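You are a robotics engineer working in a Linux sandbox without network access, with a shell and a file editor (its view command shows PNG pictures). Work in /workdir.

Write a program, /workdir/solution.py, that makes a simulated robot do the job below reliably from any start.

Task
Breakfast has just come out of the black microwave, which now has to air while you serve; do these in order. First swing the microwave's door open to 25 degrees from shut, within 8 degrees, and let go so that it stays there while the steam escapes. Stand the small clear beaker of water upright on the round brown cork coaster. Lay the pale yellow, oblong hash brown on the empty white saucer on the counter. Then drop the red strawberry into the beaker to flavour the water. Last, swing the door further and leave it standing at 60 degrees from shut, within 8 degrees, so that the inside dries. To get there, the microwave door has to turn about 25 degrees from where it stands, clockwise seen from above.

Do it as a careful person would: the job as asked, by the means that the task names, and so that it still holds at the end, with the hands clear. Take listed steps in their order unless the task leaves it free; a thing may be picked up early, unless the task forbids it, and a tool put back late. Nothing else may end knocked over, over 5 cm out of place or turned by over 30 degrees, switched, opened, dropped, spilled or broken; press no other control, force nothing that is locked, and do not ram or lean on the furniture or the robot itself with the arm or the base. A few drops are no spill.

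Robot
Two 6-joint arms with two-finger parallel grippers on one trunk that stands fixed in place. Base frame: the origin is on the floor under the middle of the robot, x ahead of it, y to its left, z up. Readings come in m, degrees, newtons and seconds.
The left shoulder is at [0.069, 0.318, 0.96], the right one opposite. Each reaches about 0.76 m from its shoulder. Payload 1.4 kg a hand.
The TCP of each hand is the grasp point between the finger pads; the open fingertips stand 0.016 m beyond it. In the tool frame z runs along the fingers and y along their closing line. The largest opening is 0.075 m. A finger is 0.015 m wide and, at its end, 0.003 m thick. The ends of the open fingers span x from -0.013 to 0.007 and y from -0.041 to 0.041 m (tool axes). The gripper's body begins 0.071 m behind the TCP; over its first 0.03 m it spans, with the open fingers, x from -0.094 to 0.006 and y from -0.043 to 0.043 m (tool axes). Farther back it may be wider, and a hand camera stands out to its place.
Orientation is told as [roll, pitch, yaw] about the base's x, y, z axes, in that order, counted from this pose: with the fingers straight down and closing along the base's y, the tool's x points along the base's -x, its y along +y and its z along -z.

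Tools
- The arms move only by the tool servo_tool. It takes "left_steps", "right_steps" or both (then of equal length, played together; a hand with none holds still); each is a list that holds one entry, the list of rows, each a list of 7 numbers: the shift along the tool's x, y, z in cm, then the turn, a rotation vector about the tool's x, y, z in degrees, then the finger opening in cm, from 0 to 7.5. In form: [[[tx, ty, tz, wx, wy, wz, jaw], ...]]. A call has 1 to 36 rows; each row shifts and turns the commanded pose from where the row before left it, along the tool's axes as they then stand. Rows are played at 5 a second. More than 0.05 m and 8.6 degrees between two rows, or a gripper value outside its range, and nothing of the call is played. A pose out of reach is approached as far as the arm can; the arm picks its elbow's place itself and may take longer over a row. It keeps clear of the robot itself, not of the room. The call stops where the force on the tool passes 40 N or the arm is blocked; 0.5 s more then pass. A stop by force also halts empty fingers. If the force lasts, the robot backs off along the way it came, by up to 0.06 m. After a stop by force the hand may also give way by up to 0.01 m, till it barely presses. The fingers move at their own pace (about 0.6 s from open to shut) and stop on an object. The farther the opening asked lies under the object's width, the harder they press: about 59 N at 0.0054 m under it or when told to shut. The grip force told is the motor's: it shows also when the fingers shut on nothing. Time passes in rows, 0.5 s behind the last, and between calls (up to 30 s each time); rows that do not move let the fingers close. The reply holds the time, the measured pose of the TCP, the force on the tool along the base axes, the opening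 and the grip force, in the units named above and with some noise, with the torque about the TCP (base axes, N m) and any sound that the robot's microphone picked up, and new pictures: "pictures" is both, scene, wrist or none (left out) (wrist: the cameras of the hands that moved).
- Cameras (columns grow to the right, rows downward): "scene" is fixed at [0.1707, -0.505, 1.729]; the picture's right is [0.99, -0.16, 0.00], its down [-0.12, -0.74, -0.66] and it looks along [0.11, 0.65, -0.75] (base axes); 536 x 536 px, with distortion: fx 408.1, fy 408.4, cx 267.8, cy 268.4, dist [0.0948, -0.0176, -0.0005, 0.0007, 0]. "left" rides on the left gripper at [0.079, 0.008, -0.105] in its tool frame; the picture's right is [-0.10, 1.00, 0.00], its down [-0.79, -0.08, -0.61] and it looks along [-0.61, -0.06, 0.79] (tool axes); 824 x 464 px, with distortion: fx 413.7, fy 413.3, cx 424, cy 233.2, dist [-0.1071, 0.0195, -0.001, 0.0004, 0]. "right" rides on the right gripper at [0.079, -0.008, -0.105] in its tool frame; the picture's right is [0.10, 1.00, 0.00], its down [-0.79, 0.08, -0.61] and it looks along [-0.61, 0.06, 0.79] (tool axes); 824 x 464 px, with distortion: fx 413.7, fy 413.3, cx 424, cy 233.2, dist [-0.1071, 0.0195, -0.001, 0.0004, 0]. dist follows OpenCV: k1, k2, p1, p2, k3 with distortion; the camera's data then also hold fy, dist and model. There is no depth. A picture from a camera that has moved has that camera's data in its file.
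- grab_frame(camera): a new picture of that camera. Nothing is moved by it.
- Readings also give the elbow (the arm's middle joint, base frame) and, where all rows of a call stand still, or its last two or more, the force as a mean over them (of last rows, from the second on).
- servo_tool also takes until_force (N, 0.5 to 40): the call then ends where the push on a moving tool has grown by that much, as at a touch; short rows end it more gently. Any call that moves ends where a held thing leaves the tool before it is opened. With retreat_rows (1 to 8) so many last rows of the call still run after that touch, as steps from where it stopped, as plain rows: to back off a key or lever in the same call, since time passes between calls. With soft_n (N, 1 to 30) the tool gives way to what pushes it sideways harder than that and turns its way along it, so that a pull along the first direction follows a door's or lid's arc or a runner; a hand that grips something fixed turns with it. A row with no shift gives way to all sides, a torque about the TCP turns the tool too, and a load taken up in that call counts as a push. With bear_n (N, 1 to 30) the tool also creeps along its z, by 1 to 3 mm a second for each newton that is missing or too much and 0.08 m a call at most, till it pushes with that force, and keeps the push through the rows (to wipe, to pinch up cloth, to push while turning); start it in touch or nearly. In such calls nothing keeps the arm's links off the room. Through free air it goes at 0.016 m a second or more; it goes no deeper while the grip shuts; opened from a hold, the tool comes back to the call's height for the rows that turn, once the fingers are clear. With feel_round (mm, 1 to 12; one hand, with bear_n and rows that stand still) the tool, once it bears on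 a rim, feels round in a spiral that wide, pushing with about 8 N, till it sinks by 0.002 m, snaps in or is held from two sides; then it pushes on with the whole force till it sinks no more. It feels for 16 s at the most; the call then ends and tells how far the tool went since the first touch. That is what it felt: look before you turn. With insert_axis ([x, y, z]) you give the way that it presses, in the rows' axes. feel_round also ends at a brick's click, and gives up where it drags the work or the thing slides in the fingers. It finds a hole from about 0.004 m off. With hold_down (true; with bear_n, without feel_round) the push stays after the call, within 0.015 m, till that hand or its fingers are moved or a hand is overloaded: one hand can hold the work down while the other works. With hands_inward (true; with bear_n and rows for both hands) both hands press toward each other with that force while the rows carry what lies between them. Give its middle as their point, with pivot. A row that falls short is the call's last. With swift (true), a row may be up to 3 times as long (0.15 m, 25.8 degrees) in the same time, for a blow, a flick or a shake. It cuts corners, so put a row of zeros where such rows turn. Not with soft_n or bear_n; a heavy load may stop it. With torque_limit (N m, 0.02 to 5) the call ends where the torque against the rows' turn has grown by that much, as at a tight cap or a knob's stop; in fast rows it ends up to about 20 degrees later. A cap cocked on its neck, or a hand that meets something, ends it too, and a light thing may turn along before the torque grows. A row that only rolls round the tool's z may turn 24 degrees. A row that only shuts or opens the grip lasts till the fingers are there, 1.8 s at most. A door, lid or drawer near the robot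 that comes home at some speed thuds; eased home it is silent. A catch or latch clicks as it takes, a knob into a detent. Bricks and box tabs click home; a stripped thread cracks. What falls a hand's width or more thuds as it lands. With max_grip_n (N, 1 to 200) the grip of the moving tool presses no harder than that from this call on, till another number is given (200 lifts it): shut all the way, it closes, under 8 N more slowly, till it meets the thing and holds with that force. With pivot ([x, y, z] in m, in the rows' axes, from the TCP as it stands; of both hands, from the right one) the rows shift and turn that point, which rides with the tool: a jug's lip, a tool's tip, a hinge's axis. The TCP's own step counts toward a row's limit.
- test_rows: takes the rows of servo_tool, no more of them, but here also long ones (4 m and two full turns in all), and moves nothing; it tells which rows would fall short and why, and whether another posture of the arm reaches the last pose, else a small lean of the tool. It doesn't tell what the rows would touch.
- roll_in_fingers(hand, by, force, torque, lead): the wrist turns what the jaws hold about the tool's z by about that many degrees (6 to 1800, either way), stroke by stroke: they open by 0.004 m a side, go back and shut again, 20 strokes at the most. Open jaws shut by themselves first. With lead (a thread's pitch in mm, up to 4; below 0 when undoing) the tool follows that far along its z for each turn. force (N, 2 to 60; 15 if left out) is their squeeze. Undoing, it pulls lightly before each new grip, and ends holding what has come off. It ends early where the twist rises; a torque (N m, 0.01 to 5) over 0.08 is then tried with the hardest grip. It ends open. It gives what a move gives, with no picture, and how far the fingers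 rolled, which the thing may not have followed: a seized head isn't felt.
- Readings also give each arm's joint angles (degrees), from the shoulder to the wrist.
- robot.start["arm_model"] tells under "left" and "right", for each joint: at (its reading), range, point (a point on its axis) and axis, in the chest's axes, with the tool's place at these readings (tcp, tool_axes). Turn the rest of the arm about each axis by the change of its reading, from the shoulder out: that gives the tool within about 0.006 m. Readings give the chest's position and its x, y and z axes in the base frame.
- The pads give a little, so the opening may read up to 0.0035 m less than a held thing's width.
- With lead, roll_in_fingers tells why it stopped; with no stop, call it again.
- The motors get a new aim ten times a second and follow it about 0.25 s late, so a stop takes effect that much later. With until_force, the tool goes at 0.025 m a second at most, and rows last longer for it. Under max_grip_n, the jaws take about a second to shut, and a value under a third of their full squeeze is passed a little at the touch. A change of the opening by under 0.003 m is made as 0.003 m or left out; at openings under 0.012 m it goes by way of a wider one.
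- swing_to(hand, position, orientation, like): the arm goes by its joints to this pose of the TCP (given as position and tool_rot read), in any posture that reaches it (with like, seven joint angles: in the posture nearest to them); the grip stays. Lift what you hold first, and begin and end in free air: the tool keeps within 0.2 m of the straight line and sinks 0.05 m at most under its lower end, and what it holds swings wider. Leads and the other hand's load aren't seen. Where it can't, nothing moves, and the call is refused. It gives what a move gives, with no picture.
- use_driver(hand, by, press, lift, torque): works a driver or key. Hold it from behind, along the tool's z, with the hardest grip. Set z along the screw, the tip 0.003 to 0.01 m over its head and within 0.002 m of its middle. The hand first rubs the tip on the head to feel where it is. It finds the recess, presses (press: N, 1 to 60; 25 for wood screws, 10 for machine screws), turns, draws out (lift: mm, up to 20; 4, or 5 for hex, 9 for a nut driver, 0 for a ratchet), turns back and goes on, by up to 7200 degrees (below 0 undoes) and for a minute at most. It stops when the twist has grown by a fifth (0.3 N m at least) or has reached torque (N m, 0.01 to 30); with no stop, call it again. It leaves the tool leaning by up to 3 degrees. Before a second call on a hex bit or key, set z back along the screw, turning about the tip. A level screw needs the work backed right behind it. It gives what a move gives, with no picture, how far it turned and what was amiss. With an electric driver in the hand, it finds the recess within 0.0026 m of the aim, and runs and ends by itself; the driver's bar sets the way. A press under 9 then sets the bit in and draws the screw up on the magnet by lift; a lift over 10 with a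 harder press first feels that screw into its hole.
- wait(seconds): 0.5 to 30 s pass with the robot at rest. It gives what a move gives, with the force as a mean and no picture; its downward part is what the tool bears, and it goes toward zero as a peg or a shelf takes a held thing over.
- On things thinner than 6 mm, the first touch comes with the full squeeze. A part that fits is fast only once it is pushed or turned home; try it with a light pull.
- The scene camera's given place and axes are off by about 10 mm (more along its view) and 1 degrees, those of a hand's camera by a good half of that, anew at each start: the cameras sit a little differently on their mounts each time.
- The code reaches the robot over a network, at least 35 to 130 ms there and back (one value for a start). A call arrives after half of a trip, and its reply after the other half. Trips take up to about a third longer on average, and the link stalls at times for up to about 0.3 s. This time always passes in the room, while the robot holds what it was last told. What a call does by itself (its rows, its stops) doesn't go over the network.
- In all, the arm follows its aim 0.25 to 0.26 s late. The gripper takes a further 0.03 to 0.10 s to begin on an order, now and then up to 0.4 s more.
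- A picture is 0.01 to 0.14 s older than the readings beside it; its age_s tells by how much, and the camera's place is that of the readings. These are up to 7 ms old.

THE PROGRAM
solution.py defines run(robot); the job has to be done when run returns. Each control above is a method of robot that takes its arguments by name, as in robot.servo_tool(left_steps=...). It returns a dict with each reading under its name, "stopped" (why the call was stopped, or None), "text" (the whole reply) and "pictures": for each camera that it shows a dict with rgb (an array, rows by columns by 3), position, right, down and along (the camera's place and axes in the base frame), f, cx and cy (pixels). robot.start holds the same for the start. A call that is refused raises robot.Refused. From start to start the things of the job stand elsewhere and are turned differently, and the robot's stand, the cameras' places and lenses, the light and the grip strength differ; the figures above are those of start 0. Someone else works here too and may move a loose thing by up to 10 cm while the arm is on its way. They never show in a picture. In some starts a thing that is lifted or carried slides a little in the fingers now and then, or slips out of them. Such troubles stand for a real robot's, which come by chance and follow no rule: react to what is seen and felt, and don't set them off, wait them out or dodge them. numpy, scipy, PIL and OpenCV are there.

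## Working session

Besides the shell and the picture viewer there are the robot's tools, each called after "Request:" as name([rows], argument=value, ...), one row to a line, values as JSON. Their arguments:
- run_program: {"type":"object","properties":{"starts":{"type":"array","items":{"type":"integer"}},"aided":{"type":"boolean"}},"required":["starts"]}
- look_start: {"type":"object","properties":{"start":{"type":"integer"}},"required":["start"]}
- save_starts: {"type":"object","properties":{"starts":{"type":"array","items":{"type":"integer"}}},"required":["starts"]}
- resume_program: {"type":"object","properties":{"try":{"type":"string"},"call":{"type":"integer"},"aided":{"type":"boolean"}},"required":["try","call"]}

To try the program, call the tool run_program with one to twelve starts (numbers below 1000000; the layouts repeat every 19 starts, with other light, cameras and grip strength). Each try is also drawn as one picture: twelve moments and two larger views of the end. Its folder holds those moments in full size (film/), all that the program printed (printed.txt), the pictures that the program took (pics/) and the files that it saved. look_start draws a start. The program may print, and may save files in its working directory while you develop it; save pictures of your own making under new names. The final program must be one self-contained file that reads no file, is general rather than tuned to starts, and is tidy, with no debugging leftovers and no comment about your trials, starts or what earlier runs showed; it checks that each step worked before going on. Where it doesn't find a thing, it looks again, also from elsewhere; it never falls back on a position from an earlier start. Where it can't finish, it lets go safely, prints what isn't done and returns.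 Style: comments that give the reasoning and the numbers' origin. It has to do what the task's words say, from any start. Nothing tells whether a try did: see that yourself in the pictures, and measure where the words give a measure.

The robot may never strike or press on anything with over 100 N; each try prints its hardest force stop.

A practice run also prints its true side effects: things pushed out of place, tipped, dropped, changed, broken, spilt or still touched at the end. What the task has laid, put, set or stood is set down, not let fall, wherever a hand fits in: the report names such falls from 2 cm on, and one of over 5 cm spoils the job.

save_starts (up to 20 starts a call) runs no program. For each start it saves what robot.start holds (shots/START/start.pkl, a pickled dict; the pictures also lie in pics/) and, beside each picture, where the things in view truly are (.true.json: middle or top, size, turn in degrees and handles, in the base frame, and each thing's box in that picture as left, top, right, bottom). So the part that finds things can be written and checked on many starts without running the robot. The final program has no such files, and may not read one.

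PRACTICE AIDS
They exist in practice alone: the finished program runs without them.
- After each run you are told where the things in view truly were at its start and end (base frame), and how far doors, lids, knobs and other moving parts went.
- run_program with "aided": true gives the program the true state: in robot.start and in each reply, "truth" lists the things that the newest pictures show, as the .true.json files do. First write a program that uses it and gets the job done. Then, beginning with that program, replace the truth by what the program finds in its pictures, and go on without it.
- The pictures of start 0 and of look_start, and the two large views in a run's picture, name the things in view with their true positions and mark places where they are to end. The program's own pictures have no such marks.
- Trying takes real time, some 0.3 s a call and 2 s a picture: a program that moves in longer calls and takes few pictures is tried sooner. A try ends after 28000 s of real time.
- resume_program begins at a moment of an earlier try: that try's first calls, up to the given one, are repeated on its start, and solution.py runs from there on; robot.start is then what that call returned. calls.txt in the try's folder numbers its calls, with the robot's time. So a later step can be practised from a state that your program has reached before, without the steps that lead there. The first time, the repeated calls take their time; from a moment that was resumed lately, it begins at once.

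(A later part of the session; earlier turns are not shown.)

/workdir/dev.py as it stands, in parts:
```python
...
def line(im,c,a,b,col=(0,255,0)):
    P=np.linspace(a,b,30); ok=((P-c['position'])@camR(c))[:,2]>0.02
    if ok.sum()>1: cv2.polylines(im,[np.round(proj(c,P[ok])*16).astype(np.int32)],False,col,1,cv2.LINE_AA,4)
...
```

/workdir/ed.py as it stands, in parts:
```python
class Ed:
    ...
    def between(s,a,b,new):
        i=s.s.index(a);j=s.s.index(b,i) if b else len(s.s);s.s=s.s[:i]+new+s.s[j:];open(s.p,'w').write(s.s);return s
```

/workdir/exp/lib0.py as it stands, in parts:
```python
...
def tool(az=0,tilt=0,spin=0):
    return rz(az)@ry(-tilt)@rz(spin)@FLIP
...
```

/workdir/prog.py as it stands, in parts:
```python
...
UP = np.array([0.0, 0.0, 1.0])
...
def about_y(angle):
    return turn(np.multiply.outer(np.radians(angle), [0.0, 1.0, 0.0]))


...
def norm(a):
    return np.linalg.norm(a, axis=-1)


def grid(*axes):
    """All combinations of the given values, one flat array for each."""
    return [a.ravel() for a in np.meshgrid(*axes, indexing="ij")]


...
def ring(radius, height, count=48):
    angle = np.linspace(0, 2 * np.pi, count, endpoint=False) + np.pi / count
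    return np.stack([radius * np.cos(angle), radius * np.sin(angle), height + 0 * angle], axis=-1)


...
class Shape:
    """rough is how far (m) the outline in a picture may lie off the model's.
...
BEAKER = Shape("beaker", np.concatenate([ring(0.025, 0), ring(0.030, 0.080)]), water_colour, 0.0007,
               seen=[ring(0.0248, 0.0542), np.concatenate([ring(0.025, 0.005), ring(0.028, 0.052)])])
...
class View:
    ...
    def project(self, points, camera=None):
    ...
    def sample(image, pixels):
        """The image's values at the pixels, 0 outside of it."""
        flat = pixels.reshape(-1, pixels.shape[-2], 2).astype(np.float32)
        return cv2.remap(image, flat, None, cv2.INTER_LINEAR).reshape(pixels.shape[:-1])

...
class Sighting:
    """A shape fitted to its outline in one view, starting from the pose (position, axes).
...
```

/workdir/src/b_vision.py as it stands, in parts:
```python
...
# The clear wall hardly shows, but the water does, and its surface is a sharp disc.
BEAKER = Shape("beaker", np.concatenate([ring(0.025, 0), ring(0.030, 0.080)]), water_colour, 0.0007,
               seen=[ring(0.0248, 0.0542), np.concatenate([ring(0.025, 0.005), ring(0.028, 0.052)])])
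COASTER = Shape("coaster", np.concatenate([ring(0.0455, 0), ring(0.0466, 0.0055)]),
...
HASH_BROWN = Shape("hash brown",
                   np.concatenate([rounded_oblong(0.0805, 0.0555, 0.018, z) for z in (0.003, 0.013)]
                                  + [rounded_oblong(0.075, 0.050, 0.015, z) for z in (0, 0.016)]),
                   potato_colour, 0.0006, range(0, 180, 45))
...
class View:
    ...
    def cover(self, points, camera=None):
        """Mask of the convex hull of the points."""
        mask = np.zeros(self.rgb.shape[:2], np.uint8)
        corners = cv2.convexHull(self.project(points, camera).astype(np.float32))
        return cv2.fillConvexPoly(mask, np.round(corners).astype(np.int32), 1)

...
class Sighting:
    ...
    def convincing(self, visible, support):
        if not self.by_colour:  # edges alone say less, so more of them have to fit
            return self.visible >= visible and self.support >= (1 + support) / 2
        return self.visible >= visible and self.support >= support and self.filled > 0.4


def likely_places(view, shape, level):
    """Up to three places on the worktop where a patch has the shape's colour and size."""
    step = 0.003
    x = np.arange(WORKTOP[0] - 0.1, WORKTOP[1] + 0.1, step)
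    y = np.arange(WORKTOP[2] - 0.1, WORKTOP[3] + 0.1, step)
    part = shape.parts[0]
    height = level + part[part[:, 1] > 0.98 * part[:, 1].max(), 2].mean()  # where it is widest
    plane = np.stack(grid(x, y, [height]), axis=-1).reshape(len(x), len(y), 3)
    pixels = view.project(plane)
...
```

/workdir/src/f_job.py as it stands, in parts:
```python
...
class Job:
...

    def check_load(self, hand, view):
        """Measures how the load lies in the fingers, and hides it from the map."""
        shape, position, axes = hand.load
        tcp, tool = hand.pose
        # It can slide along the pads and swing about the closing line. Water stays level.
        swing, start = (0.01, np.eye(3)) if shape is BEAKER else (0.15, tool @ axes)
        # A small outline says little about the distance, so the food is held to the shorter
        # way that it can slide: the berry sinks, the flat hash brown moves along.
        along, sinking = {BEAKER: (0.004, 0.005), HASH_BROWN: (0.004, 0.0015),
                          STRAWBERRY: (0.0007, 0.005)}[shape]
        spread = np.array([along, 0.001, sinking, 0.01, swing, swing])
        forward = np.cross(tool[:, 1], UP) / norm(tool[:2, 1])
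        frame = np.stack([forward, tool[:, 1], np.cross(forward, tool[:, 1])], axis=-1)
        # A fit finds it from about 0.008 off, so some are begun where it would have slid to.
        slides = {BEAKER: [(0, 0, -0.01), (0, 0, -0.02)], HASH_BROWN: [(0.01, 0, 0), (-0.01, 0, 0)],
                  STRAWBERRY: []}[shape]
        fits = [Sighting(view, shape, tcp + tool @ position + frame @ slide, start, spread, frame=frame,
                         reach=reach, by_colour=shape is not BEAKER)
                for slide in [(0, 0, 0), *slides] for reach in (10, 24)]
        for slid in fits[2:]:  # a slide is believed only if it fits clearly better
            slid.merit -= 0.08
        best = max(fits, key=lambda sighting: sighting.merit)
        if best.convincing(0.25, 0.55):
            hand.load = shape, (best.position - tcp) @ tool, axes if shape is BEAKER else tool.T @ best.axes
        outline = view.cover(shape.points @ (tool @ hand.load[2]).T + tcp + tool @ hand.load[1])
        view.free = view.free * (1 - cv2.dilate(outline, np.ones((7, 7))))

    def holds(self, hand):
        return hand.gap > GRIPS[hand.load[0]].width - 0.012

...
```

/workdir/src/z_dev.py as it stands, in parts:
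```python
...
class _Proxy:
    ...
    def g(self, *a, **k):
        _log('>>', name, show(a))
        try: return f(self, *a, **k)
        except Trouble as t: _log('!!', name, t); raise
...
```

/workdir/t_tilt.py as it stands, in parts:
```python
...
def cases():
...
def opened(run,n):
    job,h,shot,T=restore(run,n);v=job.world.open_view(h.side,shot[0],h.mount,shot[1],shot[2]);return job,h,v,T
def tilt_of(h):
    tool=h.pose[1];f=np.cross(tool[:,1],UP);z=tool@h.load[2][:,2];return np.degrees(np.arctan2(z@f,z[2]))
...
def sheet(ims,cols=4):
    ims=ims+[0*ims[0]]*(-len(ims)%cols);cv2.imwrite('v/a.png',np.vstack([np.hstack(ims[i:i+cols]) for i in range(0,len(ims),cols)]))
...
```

View /workdir/v/a.png

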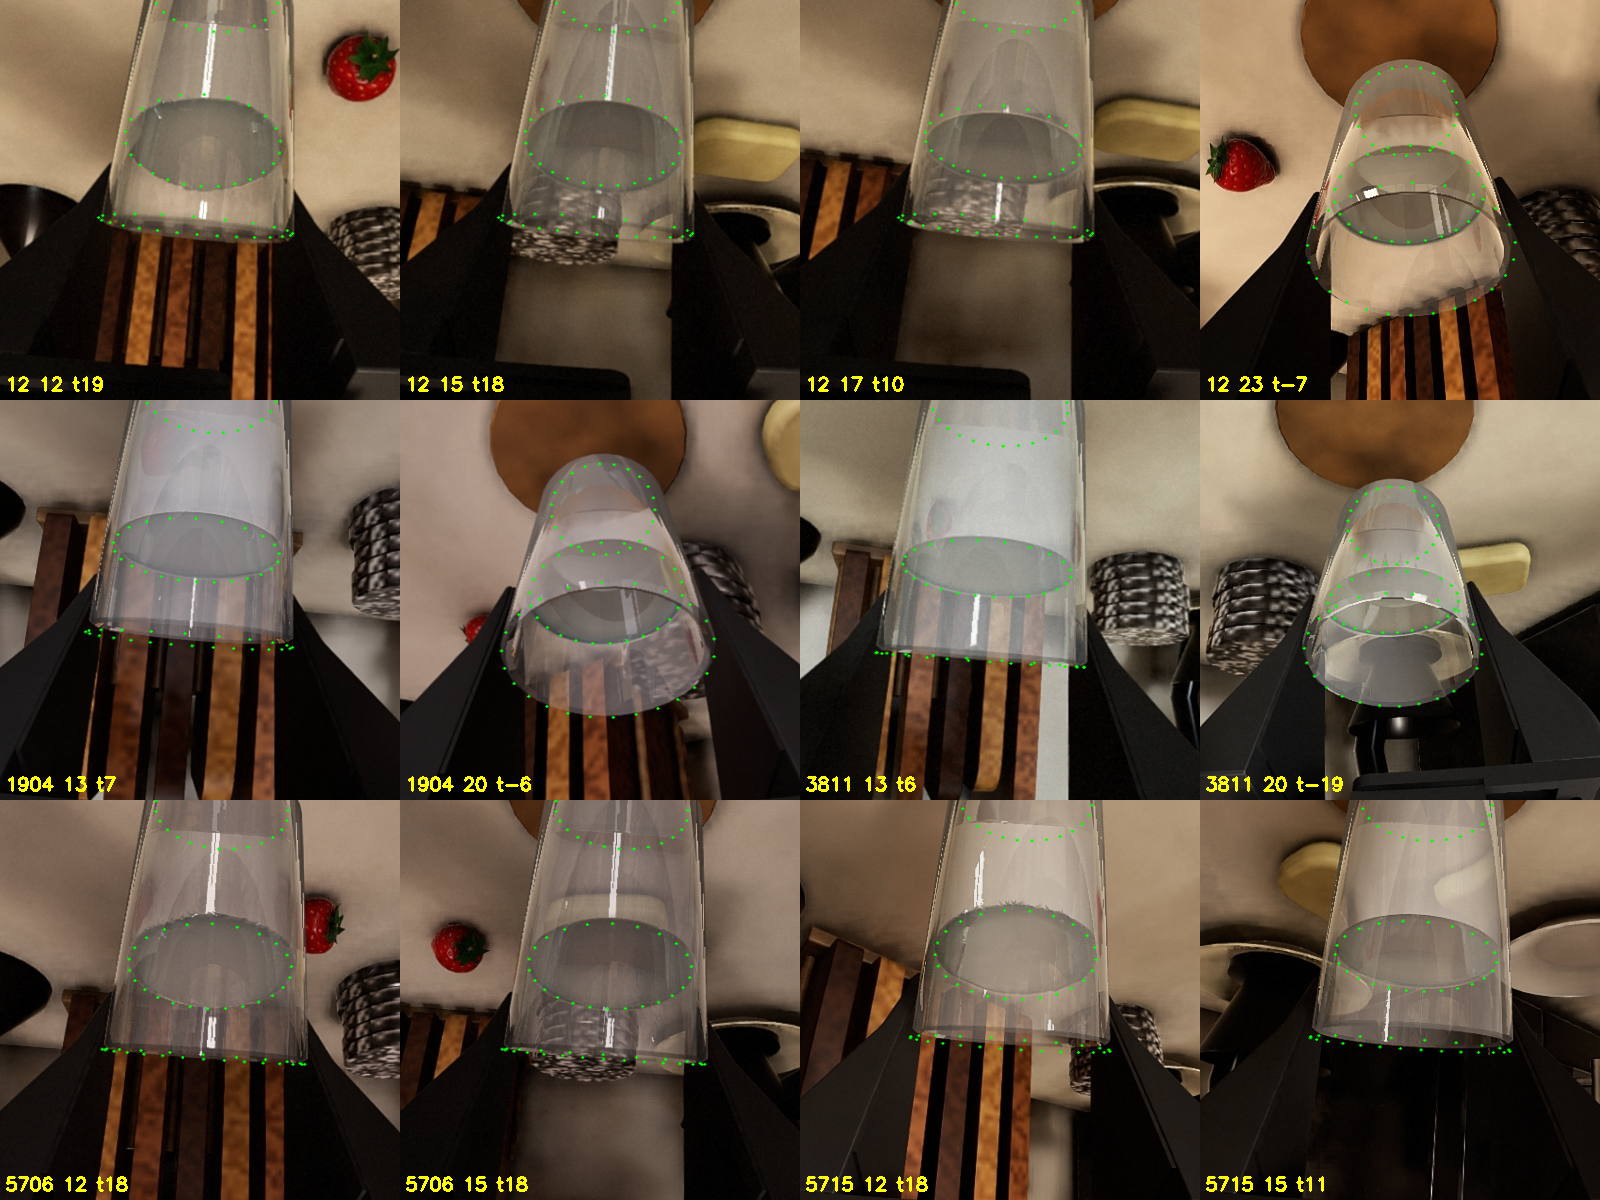

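```bash
cd /workdir && cat > tmp_a.py <<'E'
from t_tilt import *
import time,sys
Sighting.SAMPLES=66
def tipped(angle,foot=.0235,rim=.029):
    top=ring(rim,.080)
    return Shape('beaker',BEAKER.points,water_colour,.0007,seen=[ring(.0248,0)@about_y(angle)+.0542*UP,np.concatenate([ring(foot,.001),top]),top])
def est(h,v,T0=(-30,-20,-10,0,10,20,30),reaches=(16,),slides=(0,.01,.02)):
    shape,position,axes=h.load;tcp,tool=h.pose
    forward=np.cross(tool[:,1],UP)/norm(tool[:2,1]);frame=np.stack([forward,tool[:,1],np.cross(forward,tool[:,1])],-1)
    spread=np.array([.004,.001,.005,.01,.01,.01])
    pinch=-position@axes # tcp in the beaker's axes
    pinch=frame.T@tool@axes@pinch
    def fit(a,at,reach):
        A=frame@about_y(a);s=Sighting(v,tipped(a),tcp-A@at,A,spread,frame=frame,reach=reach,by_colour=False);s.a=a;return s
    fits=[fit(a,pinch+d*UP,r) for a in T0 for d in slides for r in reaches]
    best=max(fits,key=lambda s:s.merit)
    for step in (4,2):
        at=(tcp-best.position)@best.axes
        best=max([best]+[fit(best.a+k,at,8) for k in (-step,step)],key=lambda s:s.merit)
    return best,sorted([(round(max(f.merit for f in fits if f.a==a),2),a) for a in T0])[::-1]
E=[]
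for run,n,kind in cases():
    job,h,v,T=opened(run,n);true=h.load;tt=tilt_of(h);tcp,tool=h.pose
    if kind=='exp':
        f=np.cross(tool[:,1],UP);A=np.stack([f,tool[:,1],np.cross(f,tool[:,1])],-1);h.load=(BEAKER,(-.056*UP)@tool,tool.T@A)
    t0=time.time();b,m=est(h,v);dt=time.time()-t0
    d=(b.position-tcp-tool@true[1]);f=np.cross(tool[:,1],UP)
    print(kind,run[:3],run[9:],n,'true %.0f est %d'%(tt,b.a),'foot err f%.0f z%.0f'%(d@f*1000,d[2]*1000),'m%.2f v%.1f s%.2f'%(b.merit,b.visible,b.support),m[:3]) if kind!='plain' or abs(b.a)>3 or b.support<.8 or abs(d[2])>.005 else E.append((b.a,b.merit,b.support,d@f*1000,d[2]*1000))
print(len(E),np.percentile(E,[0,10,50,90,100],axis=0).round(2),dt)
E
python tmp_a.py | sed 's/np.float64//g; s/[()]//g'
```

```text
exp 026 12 12 true 19 est 30 foot err f-6 z3 m0.71 v0.8 s0.98 [0.71, 30, 0.59, 20, 0.54, 0]
exp 026 12 13 true 7 est 16 foot err f-2 z1 m0.71 v0.8 s1.00 [0.59, 20, 0.58, 10, 0.56, -10]
exp 026 12 15 true 18 est 24 foot err f-5 z4 m0.66 v0.8 s0.98 [0.62, 20, 0.6, 30, 0.56, 10]
exp 026 12 16 true 26 est 26 foot err f1 z1 m0.66 v0.8 s0.98 [0.59, 20, 0.57, 30, 0.56, 10]
exp 026 12 17 true 10 est 10 foot err f5 z-0 m0.65 v0.8 s1.00 [0.65, 10, 0.57, 20, 0.54, 0]
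exp 026 12 22 true -19 est -16 foot err f-4 z1 m0.67 v0.8 s0.98 [0.65, -20, 0.53, -10, 0.5, 10]
exp 026 12 23 true -7 est -4 foot err f-4 z2 m0.65 v0.8 s0.92 [0.54, -10, 0.52, 0, 0.51, -20]
exp 026 1904 12 true 18 est 24 foot err f-6 z-1 m0.74 v0.8 s1.00 [0.66, 30, 0.56, 10, 0.51, 20]
exp 026 1904 13 true 7 est 4 foot err f2 z-2 m0.70 v0.8 s0.96 [0.67, 10, 0.61, 20, 0.52, 0]
exp 026 1904 19 true -18 est -34 foot err f11 z7 m0.57 v0.7 s0.92 [0.54, -20, 0.54, -30, 0.5, 10]
exp 026 1904 20 true -6 est -22 foot err f13 z4 m0.61 v0.7 s0.98 [0.58, -20, 0.54, 0, 0.51, -10]
exp 026 3811 12 true 18 est 18 foot err f-1 z-1 m0.72 v0.8 s1.00 [0.65, 20, 0.58, 0, 0.57, 30]
exp 026 3811 13 true 6 est 6 foot err f2 z-1 m0.70 v0.8 s1.00 [0.66, 10, 0.6, 0, 0.53, -10]
exp 026 3811 15 true 11 est 8 foot err f1 z-0 m0.66 v0.8 s0.93 [0.66, 10, 0.53, -10, 0.51, 30]
exp 026 3811 20 true -19 est -20 foot err f-5 z4 m0.64 v0.7 s0.96 [0.64, -20, 0.54, -30, 0.46, -10]
exp 026 3811 21 true -7 est -4 foot err f-5 z2 m0.62 v0.7 s0.98 [0.57, -10, 0.54, -20, 0.5, 0]
exp 026 5706 12 true 18 est 18 foot err f-3 z-0 m0.71 v0.8 s1.00 [0.6, 20, 0.57, 30, 0.53, 10]
exp 026 5706 13 true 7 est 4 foot err f2 z-0 m0.71 v0.8 s0.98 [0.62, 10, 0.57, 0, 0.53, 20]
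exp 026 5706 15 true 18 est 16 foot err f-0 z0 m0.71 v0.8 s0.98 [0.67, 20, 0.65, 30, 0.63, 10]
exp 026 5706 16 true 11 est 12 foot err f0 z-1 m0.73 v0.8 s0.98 [0.7, 10, 0.56, 20, 0.51, 30]
exp 026 5715 12 true 18 est 24 foot err f-4 z-1 m0.71 v0.8 s0.98 [0.69, 20, 0.61, 30, 0.49, 10]
exp 026 5715 13 true 7 est 14 foot err f-2 z-2 m0.74 v0.9 s0.98 [0.7, 20, 0.69, 10, 0.51, 30]
exp 026 5715 15 true 11 est 14 foot err f-6 z1 m0.71 v0.8 s1.00 [0.66, 10, 0.64, 20, 0.56, -10]
real 025 5711 14 true 0 est -16 foot err f16 z-16 m0.57 v0.8 s0.94 [0.53, -20, 0.49, 20, 0.49, 0]
real 025 5711 15 true 0 est -34 foot err f39 z-5 m0.54 v0.8 s0.92 [0.52, 20, 0.52, -10, 0.52, -20]
plain 019 1 15 true -0 est 30 foot err f-21 z2 m0.64 v0.8 s0.91 [0.64, 30, 0.59, 0, 0.54, 10]
plain 019 12 14 true 1 est 10 foot err f-6 z2 m0.60 v0.8 s0.92 [0.6, 10, 0.55, 0, 0.53, 20]
plain 019 12 15 true -0 est -6 foot err f7 z-20 m0.70 v0.8 s1.00 [0.58, -10, 0.57, 0, 0.47, 10]
plain 019 16 15 true 0 est 32 foot err f-18 z3 m0.65 v0.8 s0.98 [0.58, 30, 0.58, 0, 0.55, 20]
plain 019 6 14 true 0 est 22 foot err f-11 z0 m0.67 v0.8 s0.96 [0.66, 20, 0.63, 0, 0.5, 10]
plain 019 6 15 true 0 est 20 foot err f-9 z-1 m0.60 v0.8 s0.98 [0.6, 20, 0.57, 0, 0.56, 10]
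plain 021 12 14 true 1 est -6 foot err f9 z1 m0.56 v0.7 s0.92 [0.54, 0, 0.53, 10, 0.51, 30]
plain 021 14 15 true 0 est 20 foot err f-16 z2 m0.63 v0.8 s0.96 [0.63, 20, 0.62, 0, 0.52, 10]
plain 021 15 14 true 0 est 6 foot err f-3 z-1 m0.70 v0.8 s0.94 [0.61, 0, 0.6, 10, 0.53, -10]
plain 021 6 14 true 1 est 20 foot err f-12 z0 m0.67 v0.8 s0.95 [0.67, 20, 0.61, 0, 0.54, -10]
plain 021 6 15 true 1 est 20 foot err f-9 z-2 m0.63 v0.8 s1.00 [0.63, 20, 0.55, 0, 0.49, 10]
plain 022 1900 14 true 1 est 20 foot err f-10 z-1 m0.68 v0.9 s0.95 [0.68, 20, 0.59, 0, 0.47, 30]
plain 022 1904 14 true 0 est 0 foot err f3 z-16 m0.72 v0.8 s0.98 [0.72, 0, 0.51, 10, 0.5, -10]
plain 022 1905 15 true 1 est 20 foot err f-16 z2 m0.64 v0.8 s0.92 [0.64, 20, 0.58, 0, 0.55, 10]
plain 022 1909 15 true -0 est -28 foot err f27 z-8 m0.56 v0.8 s0.84 [0.54, -30, 0.51, 30, 0.5, -20]
plain 024 3810 14 true -0 est -10 foot err f5 z1 m0.60 v0.7 s0.98 [0.6, -10, 0.59, 0, 0.54, 20]
plain 024 3810 15 true 0 est 10 foot err f-9 z1 m0.58 v0.8 s0.94 [0.58, 10, 0.57, 20, 0.57, 0]
plain 024 3813 15 true 0 est 20 foot err f-15 z1 m0.70 v0.8 s0.96 [0.7, 20, 0.61, 0, 0.55, 30]
plain 025 5701 14 true 0 est 4 foot err f-2 z0 m0.62 v0.8 s0.94 [0.6, 0, 0.56, 20, 0.49, 10]
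plain 025 5703 15 true -0 est -4 foot err f3 z1 m0.65 v0.7 s0.98 [0.58, 0, 0.53, -10, 0.5, 20]
plain 025 5706 15 true -0 est 4 foot err f-2 z-1 m0.62 v0.8 s0.94 [0.61, 0, 0.56, 20, 0.51, -10]
plain 025 5712 14 true 1 est 4 foot err f1 z-1 m0.64 v0.8 s0.98 [0.6, 0, 0.54, 10, 0.51, -10]
plain 025 5712 15 true 0 est 30 foot err f-23 z4 m0.59 v0.8 s0.96 [0.59, 30, 0.58, 0, 0.57, 20]
plain 025 5715 15 true -0 est -4 foot err f2 z-0 m0.64 v0.8 s0.94 [0.58, -10, 0.53, 10, 0.51, 20]
plain 025 5718 14 true 0 est 10 foot err f1 z-0 m0.63 v0.8 s0.98 [0.63, 10, 0.59, 30, 0.53, 20]
37 [[-2.    0.6   0.92 -3.59 -1.7 ]
 [ 0.    0.62  0.96 -2.48 -1.57]
 [ 2.    0.64  0.98  0.61 -0.4 ]
 [ 2.    0.68  1.    2.    0.72]
 [ 2.    0.7   1.    5.08  2.23]] 0.648184061050415
```

```bash
cd /workdir && cat > tmp_a.py <<'E'
from t_tilt import *
rows=[]
for run,n in (('025_start5711',14),('025_start5711',15),('019_start1',15),('022_start1909',15)):
    job,h,v,T=opened(run,n);L,R,B=v.channels
    gm=lambda a:np.hypot(cv2.Sobel(a,cv2.CV_32F,1,0),cv2.Sobel(a,cv2.CV_32F,0,1))/8
    P=cv2.GaussianBlur(B-R,(0,0),1.2)
    ims=[v.rgb[...,::-1]]+[np.dstack([x]*3) for x in (g(P,500,70),g(gm(L),5000,0),g(gm(P),9000,0))]
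    rows+=[np.ascontiguousarray(i[:370,240:610]) for i in ims]
sheet(rows)
E
python tmp_a.py
```

```text
(no output)
```

View /workdir/v/a.png

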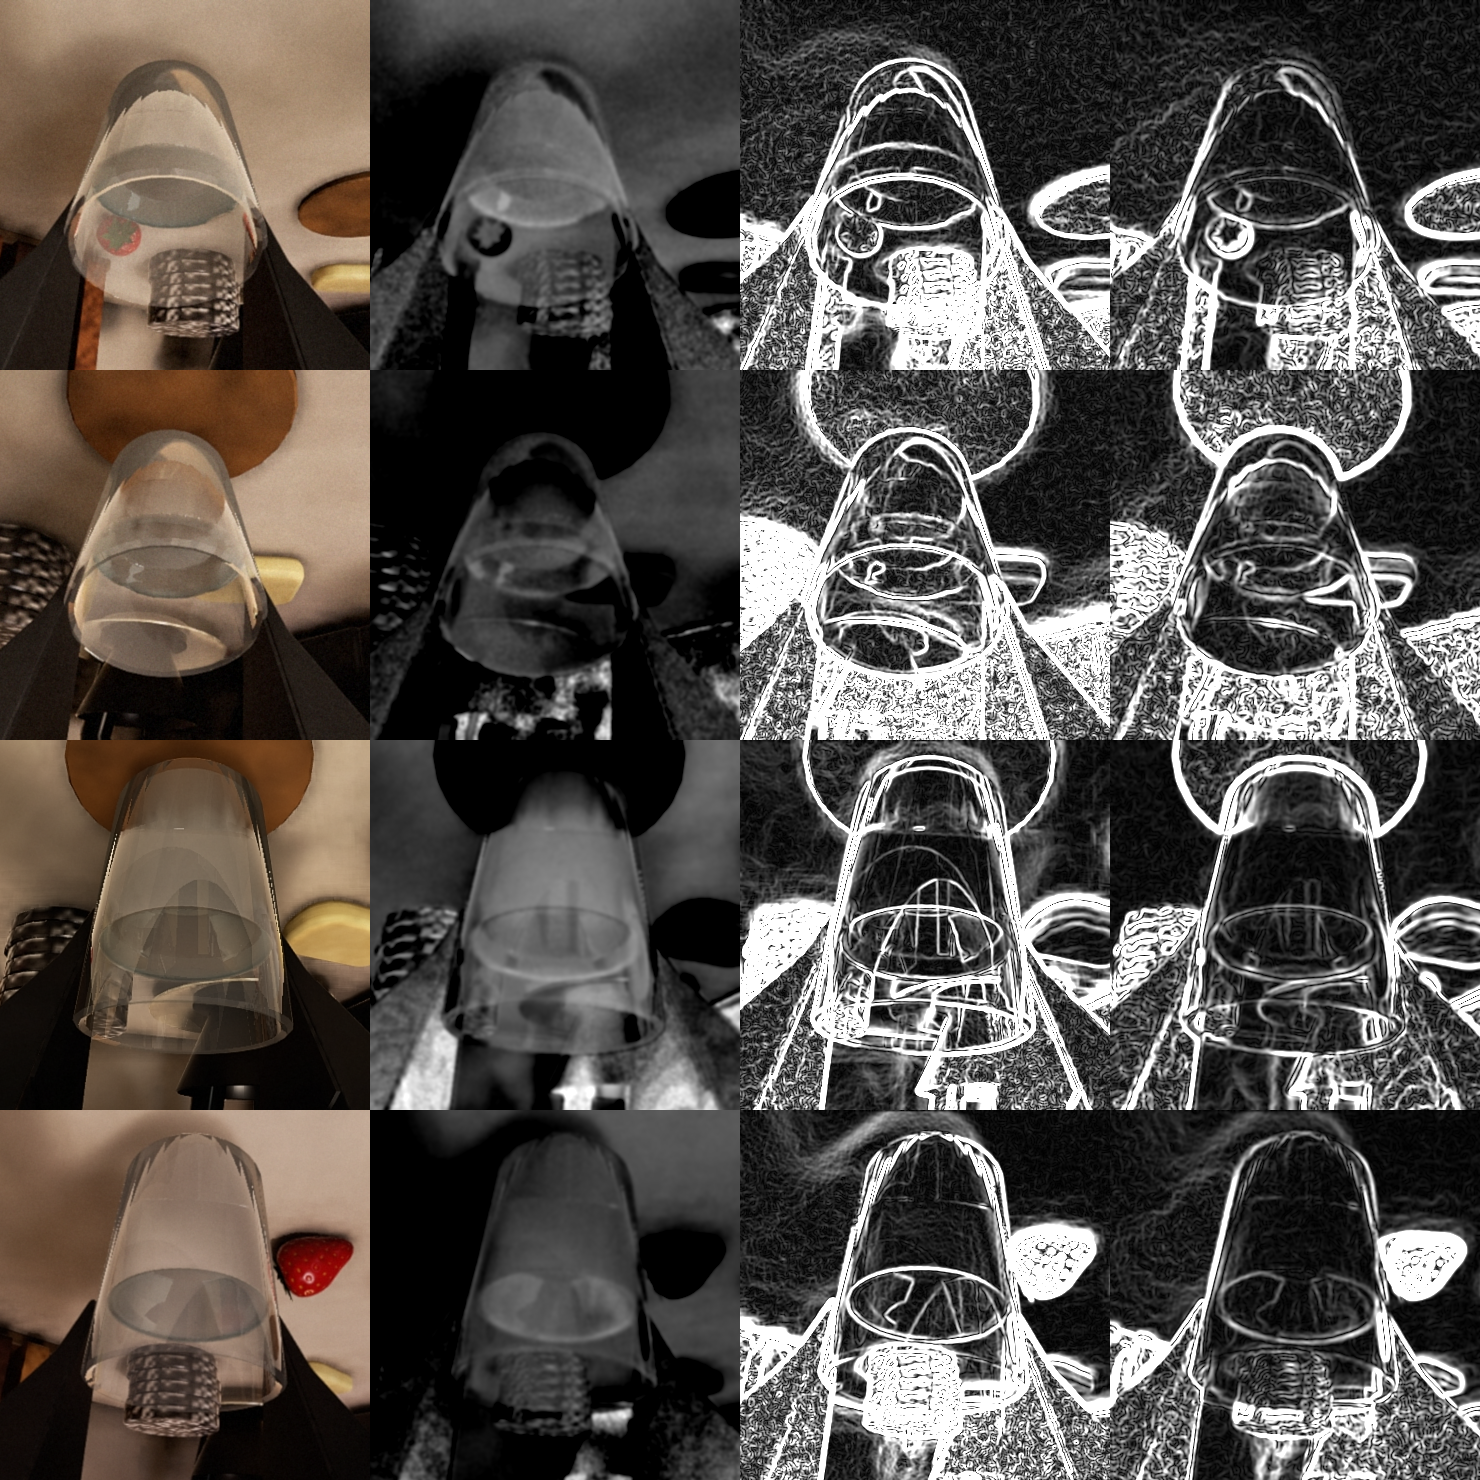

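```bash
cd /workdir && cat > tmp_a.py <<'E'
from t_tilt import *
import time,sys
def grain(view,s1,s2,eps):
    rgb=cv2.GaussianBlur(np.float32(view.rgb),(0,0),s1)
    down,right=np.gradient(rgb,axis=(0,1))
    a,b,c=(cv2.GaussianBlur(x.sum(-1),(0,0),s2) for x in (right**2-down**2,2*right*down,right**2+down**2))
    return a/(c+eps)*view.free,b/(c+eps)*view.free
def est(h,v,s1=1.,s2=1.5,eps=3,foot=.0235,rim=.029):
    tcp,tool=h.pose;A,B=grain(v,s1,s2,eps)
    forward=np.cross(tool[:,1],UP)/norm(tool[:2,1]);frame=np.stack([forward,tool[:,1],np.cross(forward,tool[:,1])],-1)
    along,height=grid(np.arange(-.012,.0121,.001),np.arange(.045,.082,.001));best=[]
    for t in range(-36,37,2):
        ax=frame@about_y(t);feet=tcp-np.stack([along,0*along,height],-1)@ax.T
        sc=[]
        for P in (ring(.0248,0)@frame.T+.0542*ax[:,2],ring(rim,.08)@ax.T,ring(foot,.001)[14:34]@ax.T):
            px=v.project(feet[:,None]+P);d=np.gradient(px,axis=1);ang=2*np.arctan2(d[...,1],d[...,0]);w=norm(d)
            s=-(v.sample(A,px)*np.cos(ang)+v.sample(B,px)*np.sin(ang));sc.append((s*w).sum(1)/w.sum(1))
        sc=np.array(sc);tot=np.array(W)@sc;k=tot.argmax();best.append((tot[k],t,feet[k],sc[:,k],along[k],height[k]))
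    return best
W=(.4,.35,.25)
if __name__=='__main__':
  E=[]
  for run,n,kind in cases():
    job,h,v,T=opened(run,n);true=h.load;tt=tilt_of(h);tcp,tool=h.pose
    t0=time.time();L=est(h,v);dt=time.time()-t0;b=max(L,key=lambda l:l[0]);sec=max(l[0] for l in L if abs(l[1]-b[1])>9)
    d=(b[2]-tcp-tool@true[1]);f=np.cross(tool[:,1],UP)
    if kind=='real' or abs(b[1]-tt)>4.5 or abs(d[2])>.005: print(kind,run[:3],run[9:],n,'true %.0f est %d'%(tt,b[1]),'foot err f%.0f z%.0f'%(d@f*1000,d[2]*1000),'m%.2f second %.2f'%(b[0],sec),b[3].round(2),'al %.0f h %.0f'%(b[4]*1e3,b[5]*1e3))
    else: E.append((b[1]-tt,b[0],b[0]-sec,d@f*1000,d[2]*1000,*b[3]))
  print(len(E),'\n',np.percentile(E,[0,10,50,90,100],axis=0).round(2),dt)
E
cp tmp_a.py t_tilt2.py; python tmp_a.py | sed 's/np.float64//g; s/[()]//g'
```

```text
exp 026 12 15 true 18 est 34 foot err f-16 z11 m0.43 second 0.41 [0.71 0.43 0.  ] al 1 h 73
exp 026 12 16 true 26 est 30 foot err f-6 z6 m0.46 second 0.40 [0.66 0.57 0.  ] al 6 h 73
exp 026 12 17 true 10 est 22 foot err f-3 z1 m0.50 second 0.49 [0.72 0.6  0.  ] al -9 h 75
exp 026 1904 12 true 18 est 28 foot err f-6 z-1 m0.50 second 0.49 [0.63 0.71 0.  ] al -6 h 79
exp 026 1904 13 true 7 est 18 foot err f-2 z-4 m0.56 second 0.55 [0.8  0.68 0.  ] al -11 h 79
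real 025 5711 14 true 0 est -28 foot err f41 z-16 m0.63 second 0.55 [0.63 0.53 0.78] al -3 h 82
real 025 5711 15 true 0 est -8 foot err f22 z-19 m0.67 second 0.64 [0.6  0.58 0.91] al -12 h 77
plain 019 12 15 true -0 est -6 foot err f5 z-19 m0.66 second 0.58 [0.76 0.38 0.9 ] al 1 h 74
plain 021 12 15 true 1 est -4 foot err f4 z1 m0.71 second 0.47 [0.66 0.6  0.94] al -1 h 53
plain 022 1904 14 true 0 est 0 foot err f1 z-16 m0.66 second 0.49 [0.82 0.46 0.67] al 0 h 71
plain 022 1909 15 true -0 est -2 foot err f-2 z-12 m0.68 second 0.59 [0.89 0.4  0.75] al 4 h 67
plain 025 5715 15 true -0 est -6 foot err f1 z1 m0.74 second 0.73 [0.72 0.66 0.91] al 3 h 58
75 
 [[-3.82  0.43  0.01 -6.03 -3.47  0.62  0.31  0.  ]
 [-0.94  0.53  0.04 -3.22 -2.6   0.67  0.38  0.04]
 [-0.15  0.66  0.11  0.25 -0.38  0.74  0.51  0.81]
 [ 1.71  0.76  0.18  4.32  1.41  0.82  0.65  0.95]
 [ 2.4   0.8   0.29  6.5   3.45  0.88  0.79  0.97]] 0.31477999687194824
```

```bash
cd /workdir && cat > t_tilt2.py <<'E'
from t_tilt import *
import time,sys
def grain(view,s1,s2,eps):
    rgb=cv2.GaussianBlur(np.float32(view.rgb),(0,0),s1)
    down,right=np.gradient(rgb,axis=(0,1))
    a,b,c=(cv2.GaussianBlur(x.sum(-1),(0,0),s2) for x in (right**2-down**2,2*right*down,right**2+down**2))
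    return a/(c+eps)*view.free,b/(c+eps)*view.free
def curves(ax,frame,foot,rim,fz,rz,wall):
    base=ring(foot,fz)[13:35];top=ring(rim,rz)
    s=np.linspace(0,1,14)[:,None];lo=ring(wall[0],.004);hi=ring(wall[1],.062)
    return [ring(.0248,0)@frame.T+.0542*ax[:,2],top@ax.T,base@ax.T,(lo[13]*(1-s)+hi[13]*s)@ax.T,(lo[34]*(1-s)+hi[34]*s)@ax.T]
def est(h,v,s1=1.,s2=1.5,eps=3,foot=.0235,rim=.029,fz=.001,rz=.08,wall=(.0235,.028),W=(.35,.25,.2,.1,.1),tilts=range(-36,37,2),al=.016):
    tcp,tool=h.pose;A,B=grain(v,s1,s2,eps)
    forward=np.cross(tool[:,1],UP)/norm(tool[:2,1]);frame=np.stack([forward,tool[:,1],np.cross(forward,tool[:,1])],-1)
    along,height=grid(np.arange(-al,al+1e-4,.001),np.arange(.045,.088,.001));best=[]
    for t in tilts:
        ax=frame@about_y(t);feet=tcp-np.stack([along,0*along,height],-1)@ax.T
        sc=[]
        for P in curves(ax,frame,foot,rim,fz,rz,wall):
            px=v.project(feet[:,None]+P);d=np.gradient(px,axis=1);ang=2*np.arctan2(d[...,1],d[...,0]);w=norm(d)
            s=-(v.sample(A,px)*np.cos(ang)+v.sample(B,px)*np.sin(ang));sc.append((s*w).sum(1)/w.sum(1))
        sc=np.array(sc);tot=np.array(W)@sc;k=tot.argmax();best.append((tot[k],t,feet[k],sc[:,k],along[k],height[k],[feet[k]+P for P in curves(ax,frame,foot,rim,fz,rz,wall)]))
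    return best
def show(v,b,txt):
    im=v.rgb.copy()
    for P in b[6]:
        for e in v.project(P): cv2.circle(im,tuple(int(x) for x in e*16),14,(0,255,0),-1,cv2.LINE_AA,4)
    im=im[:400,220:620,::-1].copy();cv2.putText(im,txt,(5,390),0,.6,(0,255,255),2);return im
if __name__=='__main__':
    ims=[]
    for run,n in (('025_start5711',14),('025_start5711',15),('026_start12',17),('026_start1904',13)):
        job,h,v,T=opened(run,n);L=est(h,v);b=max(L,key=lambda l:l[0])
        print(n,'%.0f'%tilt_of(h),' '.join('%d:%.2f'%(l[1],l[0]) for l in L[::2]),b[3].round(2))
        ims.append(show(v,b,'%d t%d a%.0f h%.0f'%(n,b[1],b[4]*1e3,b[5]*1e3)))
    sheet(ims)
    # radii on plain cases
    C=[c for c in cases() if c[2]=='plain'][::6];O=[opened(r,n) for r,n,_ in C]
    def ev(k,**kw): return np.mean([max(est(h,v,tilts=(-2,0,2),al=.006,**kw),key=lambda l:l[0])[3][k] for j,h,v,T in O],axis=0).round(2)
    for r in (.027,.028,.029,.030,.031): print('rim',r,[ev(1,rim=r,rz=z) for z in (.078,.079,.08,.081)])
    for r in (.0215,.0225,.0235,.0245): print('foot',r,ev(2,foot=r))
    for w in ((.0225,.027),(.0235,.027),(.0235,.028),(.0245,.028),(.0235,.029),(.0245,.029)): print('wall',w,ev([3,4],wall=w))
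E
python t_tilt2.py | sed 's/np.float64//g; s/np.float32//g; s/[()]//g'
```

```text
14 0 -36:0.57 -32:0.57 -28:0.64 -24:0.64 -20:0.64 -16:0.53 -12:0.57 -8:0.58 -4:0.55 0:0.48 4:0.37 8:0.34 12:0.33 16:0.33 20:0.29 24:0.32 28:0.30 32:0.32 36:0.34 [0.69 0.28 0.84 0.95 0.81]
15 0 -36:0.54 -32:0.54 -28:0.65 -24:0.61 -20:0.63 -16:0.59 -12:0.61 -8:0.66 -4:0.66 0:0.57 4:0.43 8:0.39 12:0.37 16:0.35 20:0.34 24:0.34 28:0.34 32:0.38 36:0.38 [0.69 0.49 0.89 0.58 0.65]
17 10 -36:0.42 -32:0.46 -28:0.47 -24:0.43 -20:0.42 -16:0.43 -12:0.45 -8:0.49 -4:0.46 0:0.48 4:0.50 8:0.56 12:0.53 16:0.54 20:0.55 24:0.52 28:0.45 32:0.42 36:0.40 [0.74 0.55 0.04 0.85 0.72]
13 7 -36:0.40 -32:0.51 -28:0.48 -24:0.43 -20:0.42 -16:0.42 -12:0.44 -8:0.45 -4:0.44 0:0.47 4:0.56 8:0.54 12:0.54 16:0.59 20:0.52 24:0.40 28:0.34 32:0.35 36:0.34 [0.83 0.62 0.   0.85 0.8 ]
rim 0.027 [0.44, 0.47, 0.47, 0.46]
rim 0.028 [0.43, 0.47, 0.48, 0.46]
rim 0.029 [0.41, 0.44, 0.46, 0.45]
rim 0.03 [0.4, 0.41, 0.43, 0.43]
rim 0.031 [0.39, 0.42, 0.42, 0.42]
foot 0.0215 0.7
foot 0.0225 0.75
foot 0.0235 0.75
foot 0.0245 0.79
wall 0.0225, 0.027 [0.53 0.59]
wall 0.0235, 0.027 [0.52 0.55]
wall 0.0235, 0.028 [0.52 0.53]
wall 0.0245, 0.028 [0.52 0.51]
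wall 0.0235, 0.029 [0.52 0.53]
wall 0.0245, 0.029 [0.52 0.51]
```

View /workdir/v/a.png

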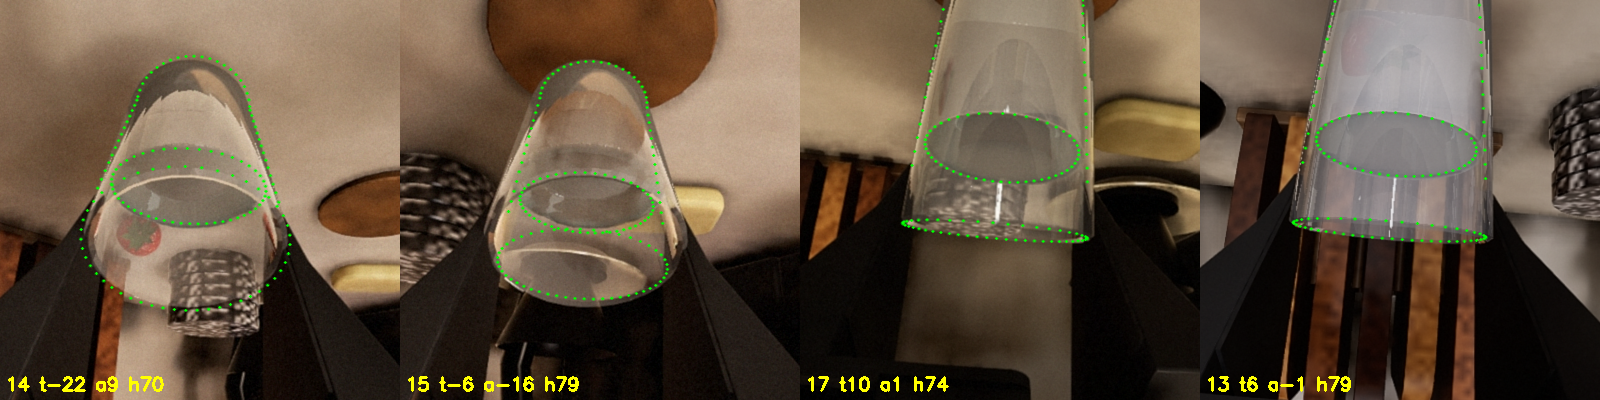

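```bash
cd /workdir && cat > t_tilt3.py <<'E'
from t_tilt import *
from t_tilt2 import grain
import time,sys
def est(h,v,s1=1.,s2=1.5,eps=3,foot=.024,rim=.0285,W=(.35,.25,.2,.1,.1),pw=.04,seed=0,n0=12000):
    tcp,tool=h.pose;A,B=grain(v,s1,s2,eps);rng=np.random.default_rng(seed)
    forward=np.cross(tool[:,1],UP)/norm(tool[:2,1]);frame=np.stack([forward,tool[:,1],np.cross(forward,tool[:,1])],-1)
    base,top=ring(foot,.001,32),ring(rim,.08,32);s=np.linspace(0,.75,10)[:,None]
    def curves(G):
        ax=frame@about_y(G[:,3]);feet=tcp-(ax@G[:,:3,None])[...,0];T=ax.swapaxes(1,2)
        return feet,[feet[:,None]+P for P in (ring(.0248,0,32)@frame.T+.0542*T[:,2:],top@T,base[8:24]@T,*((base[k]*(1-s)+top[k]*s)@T for k in (8,23)))]
    def parts(G):
        sc=[]
        for P in curves(G)[1]:
            px=v.project(P);d=np.gradient(px,axis=1);ang=2*np.arctan2(d[...,1],d[...,0]);w=norm(d)
            q=-(v.sample(A,px)*np.cos(ang)+v.sample(B,px)*np.sin(ang));sc.append((q*w).sum(1)/w.sum(1))
        return np.array(sc)
    score=lambda G:np.array(W)@parts(G)-pw*(G[:,0]/.01)**2
    G=rng.uniform([-.012,0,.048,-36],[.012,0,.082,36],(n0,4))
    for k,sp in ((400,1),(200,.7),(100,.5),(40,.3)):
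        G=G[np.argsort(-score(G))[:k]];G=np.concatenate([G,np.repeat(G,10,0)+rng.normal(0,sp,(10*k,4))*[.0012,.0006,.0012,2.5]])
    S=score(G);g_=G[S.argmax()][None];f,C=curves(g_)
    return S.max(),g_[0,3],f[0],parts(g_)[:,0],g_[0,0],g_[0,2],[c[0] for c in C]
def test(verbose=True,kinds=('exp','real','plain'),**kw):
  E=[];bad=0
  for run,n,kind in cases():
    if kind not in kinds: continue
    job,h,v,T=opened(run,n);true=h.load;tt=tilt_of(h) if kind!='real' else -25;tcp,tool=h.pose
    t0=time.time();b=est(h,v,**kw);dt=time.time()-t0
    d=(b[2]-tcp-tool@true[1]);f=np.cross(tool[:,1],UP);bad+=abs(b[1]-tt)>6.5
    if kind=='real' or abs(b[1]-tt)>4.5 or abs(d[2])>.005:
        if verbose: print(kind,run[:3],run[9:],n,'true %.0f est %.0f'%(tt,b[1]),'foot err f%.0f z%.0f'%(d@f*1000,d[2]*1000),'m%.2f'%b[0],b[3].round(2),'al %.0f h %.0f'%(b[4]*1e3,b[5]*1e3))
    else: E.append((b[1]-tt,b[0],d@f*1000,d[2]*1000,*b[3]))
  print(kw,len(E),'bad',bad,'%.1fs'%dt)
  if verbose: print(np.percentile(E,[0,10,50,90,100],axis=0).round(2))
if __name__=='__main__': test()
E
time python t_tilt3.py | sed 's/np.float64//g; s/np.float32//g; s/[()]//g'
```

```text
real 025 5711 14 true -25 est -25 foot err f21 z-12 m0.61 [0.66 0.27 0.88 0.9  0.84] al 10 h 70
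real 025 5711 15 true -25 est -28 foot err f41 z-15 m0.65 [0.7  0.63 0.66 0.65 0.5 ] al -3 h 82
plain 019 12 15 true -0 est -7 foot err f7 z-20 m0.69 [0.76 0.4  0.87 0.78 0.68] al 1 h 74
plain 021 12 15 true 1 est -4 foot err f6 z-1 m0.68 [0.72 0.58 0.9  0.48 0.57] al -4 h 55
plain 022 1904 14 true 0 est -1 foot err f3 z-16 m0.73 [0.84 0.53 0.74 0.67 0.86] al -1 h 71
plain 022 1909 15 true -0 est -1 foot err f-1 z-13 m0.71 [0.9  0.42 0.8  0.6  0.76] al 2 h 68
plain 025 5715 14 true -0 est 9 foot err f-4 z-3 m0.67 [0.72 0.59 0.79 0.6  0.62] al -6 h 59
plain 025 5715 15 true -0 est -6 foot err f2 z0 m0.74 [0.75 0.74 0.88 0.59 0.6 ] al 1 h 59
{} 79 bad 2 0.2s
[[-4.37  0.55 -3.69 -4.51  0.57  0.31  0.04  0.43  0.44]
 [-1.39  0.6  -2.17 -2.25  0.67  0.45  0.08  0.46  0.54]
 [-0.07  0.67  1.35 -0.79  0.75  0.59  0.8   0.57  0.62]
 [ 0.84  0.73  3.46  1.    0.81  0.69  0.92  0.88  0.81]
 [ 2.31  0.82  5.22  4.28  0.89  0.73  0.95  0.97  0.9 ]]
real	0m25.418s
user	0m23.762s
sys	0m1.783s
```

```bash
cd /workdir && cat > tmp_a.py <<'E'
from ed import Ed
e=Ed('b_vision.py')
e('''def likely_places(view, shape, level):''','''def upright_frame(tool):
    """Axes with y along the tool's closing line and z up."""
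    forward = np.cross(tool[:, 1], UP) / norm(tool[:2, 1])
    return np.stack([forward, tool[:, 1], np.cross(forward, tool[:, 1])], axis=-1)


def edge_directions(view):
    """Cosine and sine of twice the direction of the edges; near 0 where there is none."""
    down, right = np.gradient(cv2.GaussianBlur(np.float32(view.rgb), (0, 0), 1.0), axis=(0, 1))
    cosine, sine, strength = (cv2.GaussianBlur(product.sum(axis=-1), (0, 0), 1.5) for product in (
        down ** 2 - right ** 2, -2 * right * down, right ** 2 + down ** 2))
    return [part / (strength + 3) * view.free for part in (cosine, sine)]  # the grain gives about 3


def hanging_beaker(view, tcp, tool, position, axes):
    """The held beaker's position and axes in the tool, given the last ones.

    It may have slid down between the pads, and swung about them. Glass is full of faint
    edges, so a guess counts by how well the edges run along its curves: the water's
    surface (always level), the rim, the near half of the foot and the two sides.
    """
    frame, directions = upright_frame(tool), edge_directions(view)
    foot, rim, share = ring(0.024, 0.001, 32), ring(0.0285, 0.080, 32), np.linspace(0, 0.75, 10)[:, None]
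    glass = [rim, foot[8:24], *(foot[k] * (1 - share) + rim[k] * share for k in (8, 23))]
    up = frame.T @ tool @ axes[:, 2]
    swing = np.degrees(np.arctan2(up[0], up[2]))
    # A guess is the TCP's place in the beaker's axes, and the swing from upright.
    last = np.append(-(tool @ position) @ frame @ about_y(swing), swing)

    def merit(guesses):
        back = np.swapaxes(frame @ about_y(guesses[:, 3]), 1, 2)
        curves = [ring(0.0248, 0, 32) @ frame.T + WATER_LEVEL * back[:, 2:], *(part @ back for part in glass)]
        total = 0
        for weight, curve in zip((0.35, 0.25, 0.2, 0.1, 0.1), curves):
            pixels = view.project(tcp + curve - guesses[:, None, :3] @ back)
            steps = np.gradient(pixels, axis=1)
            twice = 2 * np.arctan2(steps[..., 1], steps[..., 0])
            along = sum(view.sample(image, pixels) * wave(twice)
                        for image, wave in zip(directions, (np.cos, np.sin)))
            total = total + weight * np.average(along, axis=1, weights=norm(steps))
        # It stays between the pads, and a change is believed only if it fits clearly better.
        changed = np.minimum(abs(guesses - last) / [0.005, 1, 0.005, 6], 1) @ [0.01, 0, 0.01, 0.04]
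        return total - 0.04 * (guesses[:, 0] / 0.01) ** 2 - changed

    random = np.random.default_rng(0)
    guesses = np.concatenate([random.uniform([-0.012, 0, 0.048, -36], [0.012, 0, 0.082, 36], (12000, 4)),
                              last + random.normal(0, [0.002, 0, 0.002, 1], (500, 4))])
    for kept, spread in ((400, 1), (200, 0.7), (100, 0.5), (40, 0.3)):  # the best are varied ever less
        guesses = guesses[np.argsort(-merit(guesses))[:kept]]
        varied = np.repeat(guesses, 10, axis=0)
        guesses = np.concatenate([guesses, random.normal(varied, spread * np.array([0.0012, 0.0006, 0.0012, 2.5]))])
    merits = merit(guesses)
    if merits.max() < 0.45:  # the beaker gives 0.55 to 0.8
        return position, axes
    *pinch, angle = guesses[merits.argmax()]
    return -tool.T @ frame @ about_y(angle) @ pinch, about_y(angle - swing) @ axes


def likely_places(view, shape, level):''')
e('''BEAKER = Shape("beaker",''','''WATER_LEVEL = 0.0542
BEAKER = Shape("beaker",''')
e('seen=[ring(0.0248, 0.0542), np','seen=[ring(0.0248, WATER_LEVEL), np')
e=Ed('f_job.py')
e.between('''    def check_load(self, hand, view):''','''    def holds(self, hand):''','''    def check_load(self, hand, view):
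        """Measures how the load lies in the fingers, and hides it from the map."""
        shape, position, axes = hand.load
        tcp, tool = hand.pose
        if shape is BEAKER:
            position, axes = hanging_beaker(view, tcp, tool, position, axes)
        else:
            position, axes = hanging_food(view, tcp, tool, *hand.load)
        hand.load = shape, position, axes
        outline = view.cover(shape.points @ (tool @ axes).T + tcp + tool @ position)
        view.free = view.free * (1 - cv2.dilate(outline, np.ones((7, 7))))

''')
e=Ed('b_vision.py')
e('''def edge_directions(view):''','''def hanging_food(view, tcp, tool, shape, position, axes):
    """The held food's position and axes in the tool, given the last ones."""
    # It can slide along the pads and swing about the closing line. A small outline says
    # little about the distance, so it is held to the shorter way that it can slide: the
    # berry sinks, the flat hash brown moves along, or else it is lost.
    along, sinking = (0.004, 0.0015) if shape is HASH_BROWN else (0.0007, 0.005)
    spread, frame = np.array([along, 0.001, sinking, 0.01, 0.15, 0.15]), upright_frame(tool)
    # A fit finds it from about 0.008 off, so some are begun where it would have slid to.
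    slides = (0, 0.01, -0.01) if shape is HASH_BROWN else (0,)
    fits = [Sighting(view, shape, tcp + tool @ position + slide * frame[:, 0], tool @ axes, spread,
                     frame=frame, reach=reach) for slide in slides for reach in (10, 24)]
    for slid in fits[2:]:  # a slide is believed only if it fits clearly better
        slid.merit -= 0.08
    best = max(fits, key=lambda sighting: sighting.merit)
    return ((best.position - tcp) @ tool, tool.T @ best.axes) if best.convincing(0.25, 0.55) else (position, axes)


def edge_directions(view):''')
E
cat ed.py; python tmp_a.py; grep -n "def holds" -B3 -A3 src/f_job.py
```

```text
class Ed:
    def __init__(s,f): s.p='/workdir/src/'+f;s.s=open(s.p).read()
    def __call__(s,a,b):
        assert s.s.count(a)==1,(s.s.count(a),a)
        s.s=s.s.replace(a,b);open(s.p,'w').write(s.s);return s
    def between(s,a,b,new):
        i=s.s.index(a);j=s.s.index(b,i) if b else len(s.s);s.s=s.s[:i]+new+s.s[j:];open(s.p,'w').write(s.s);return s
426-        outline = view.cover(shape.points @ (tool @ axes).T + tcp + tool @ position)
427-        view.free = view.free * (1 - cv2.dilate(outline, np.ones((7, 7))))
428-
429:    def holds(self, hand):
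430-        return hand.gap > GRIPS[hand.load[0]].width - 0.012
431-
432-    def look_with_load(self, hand):
```

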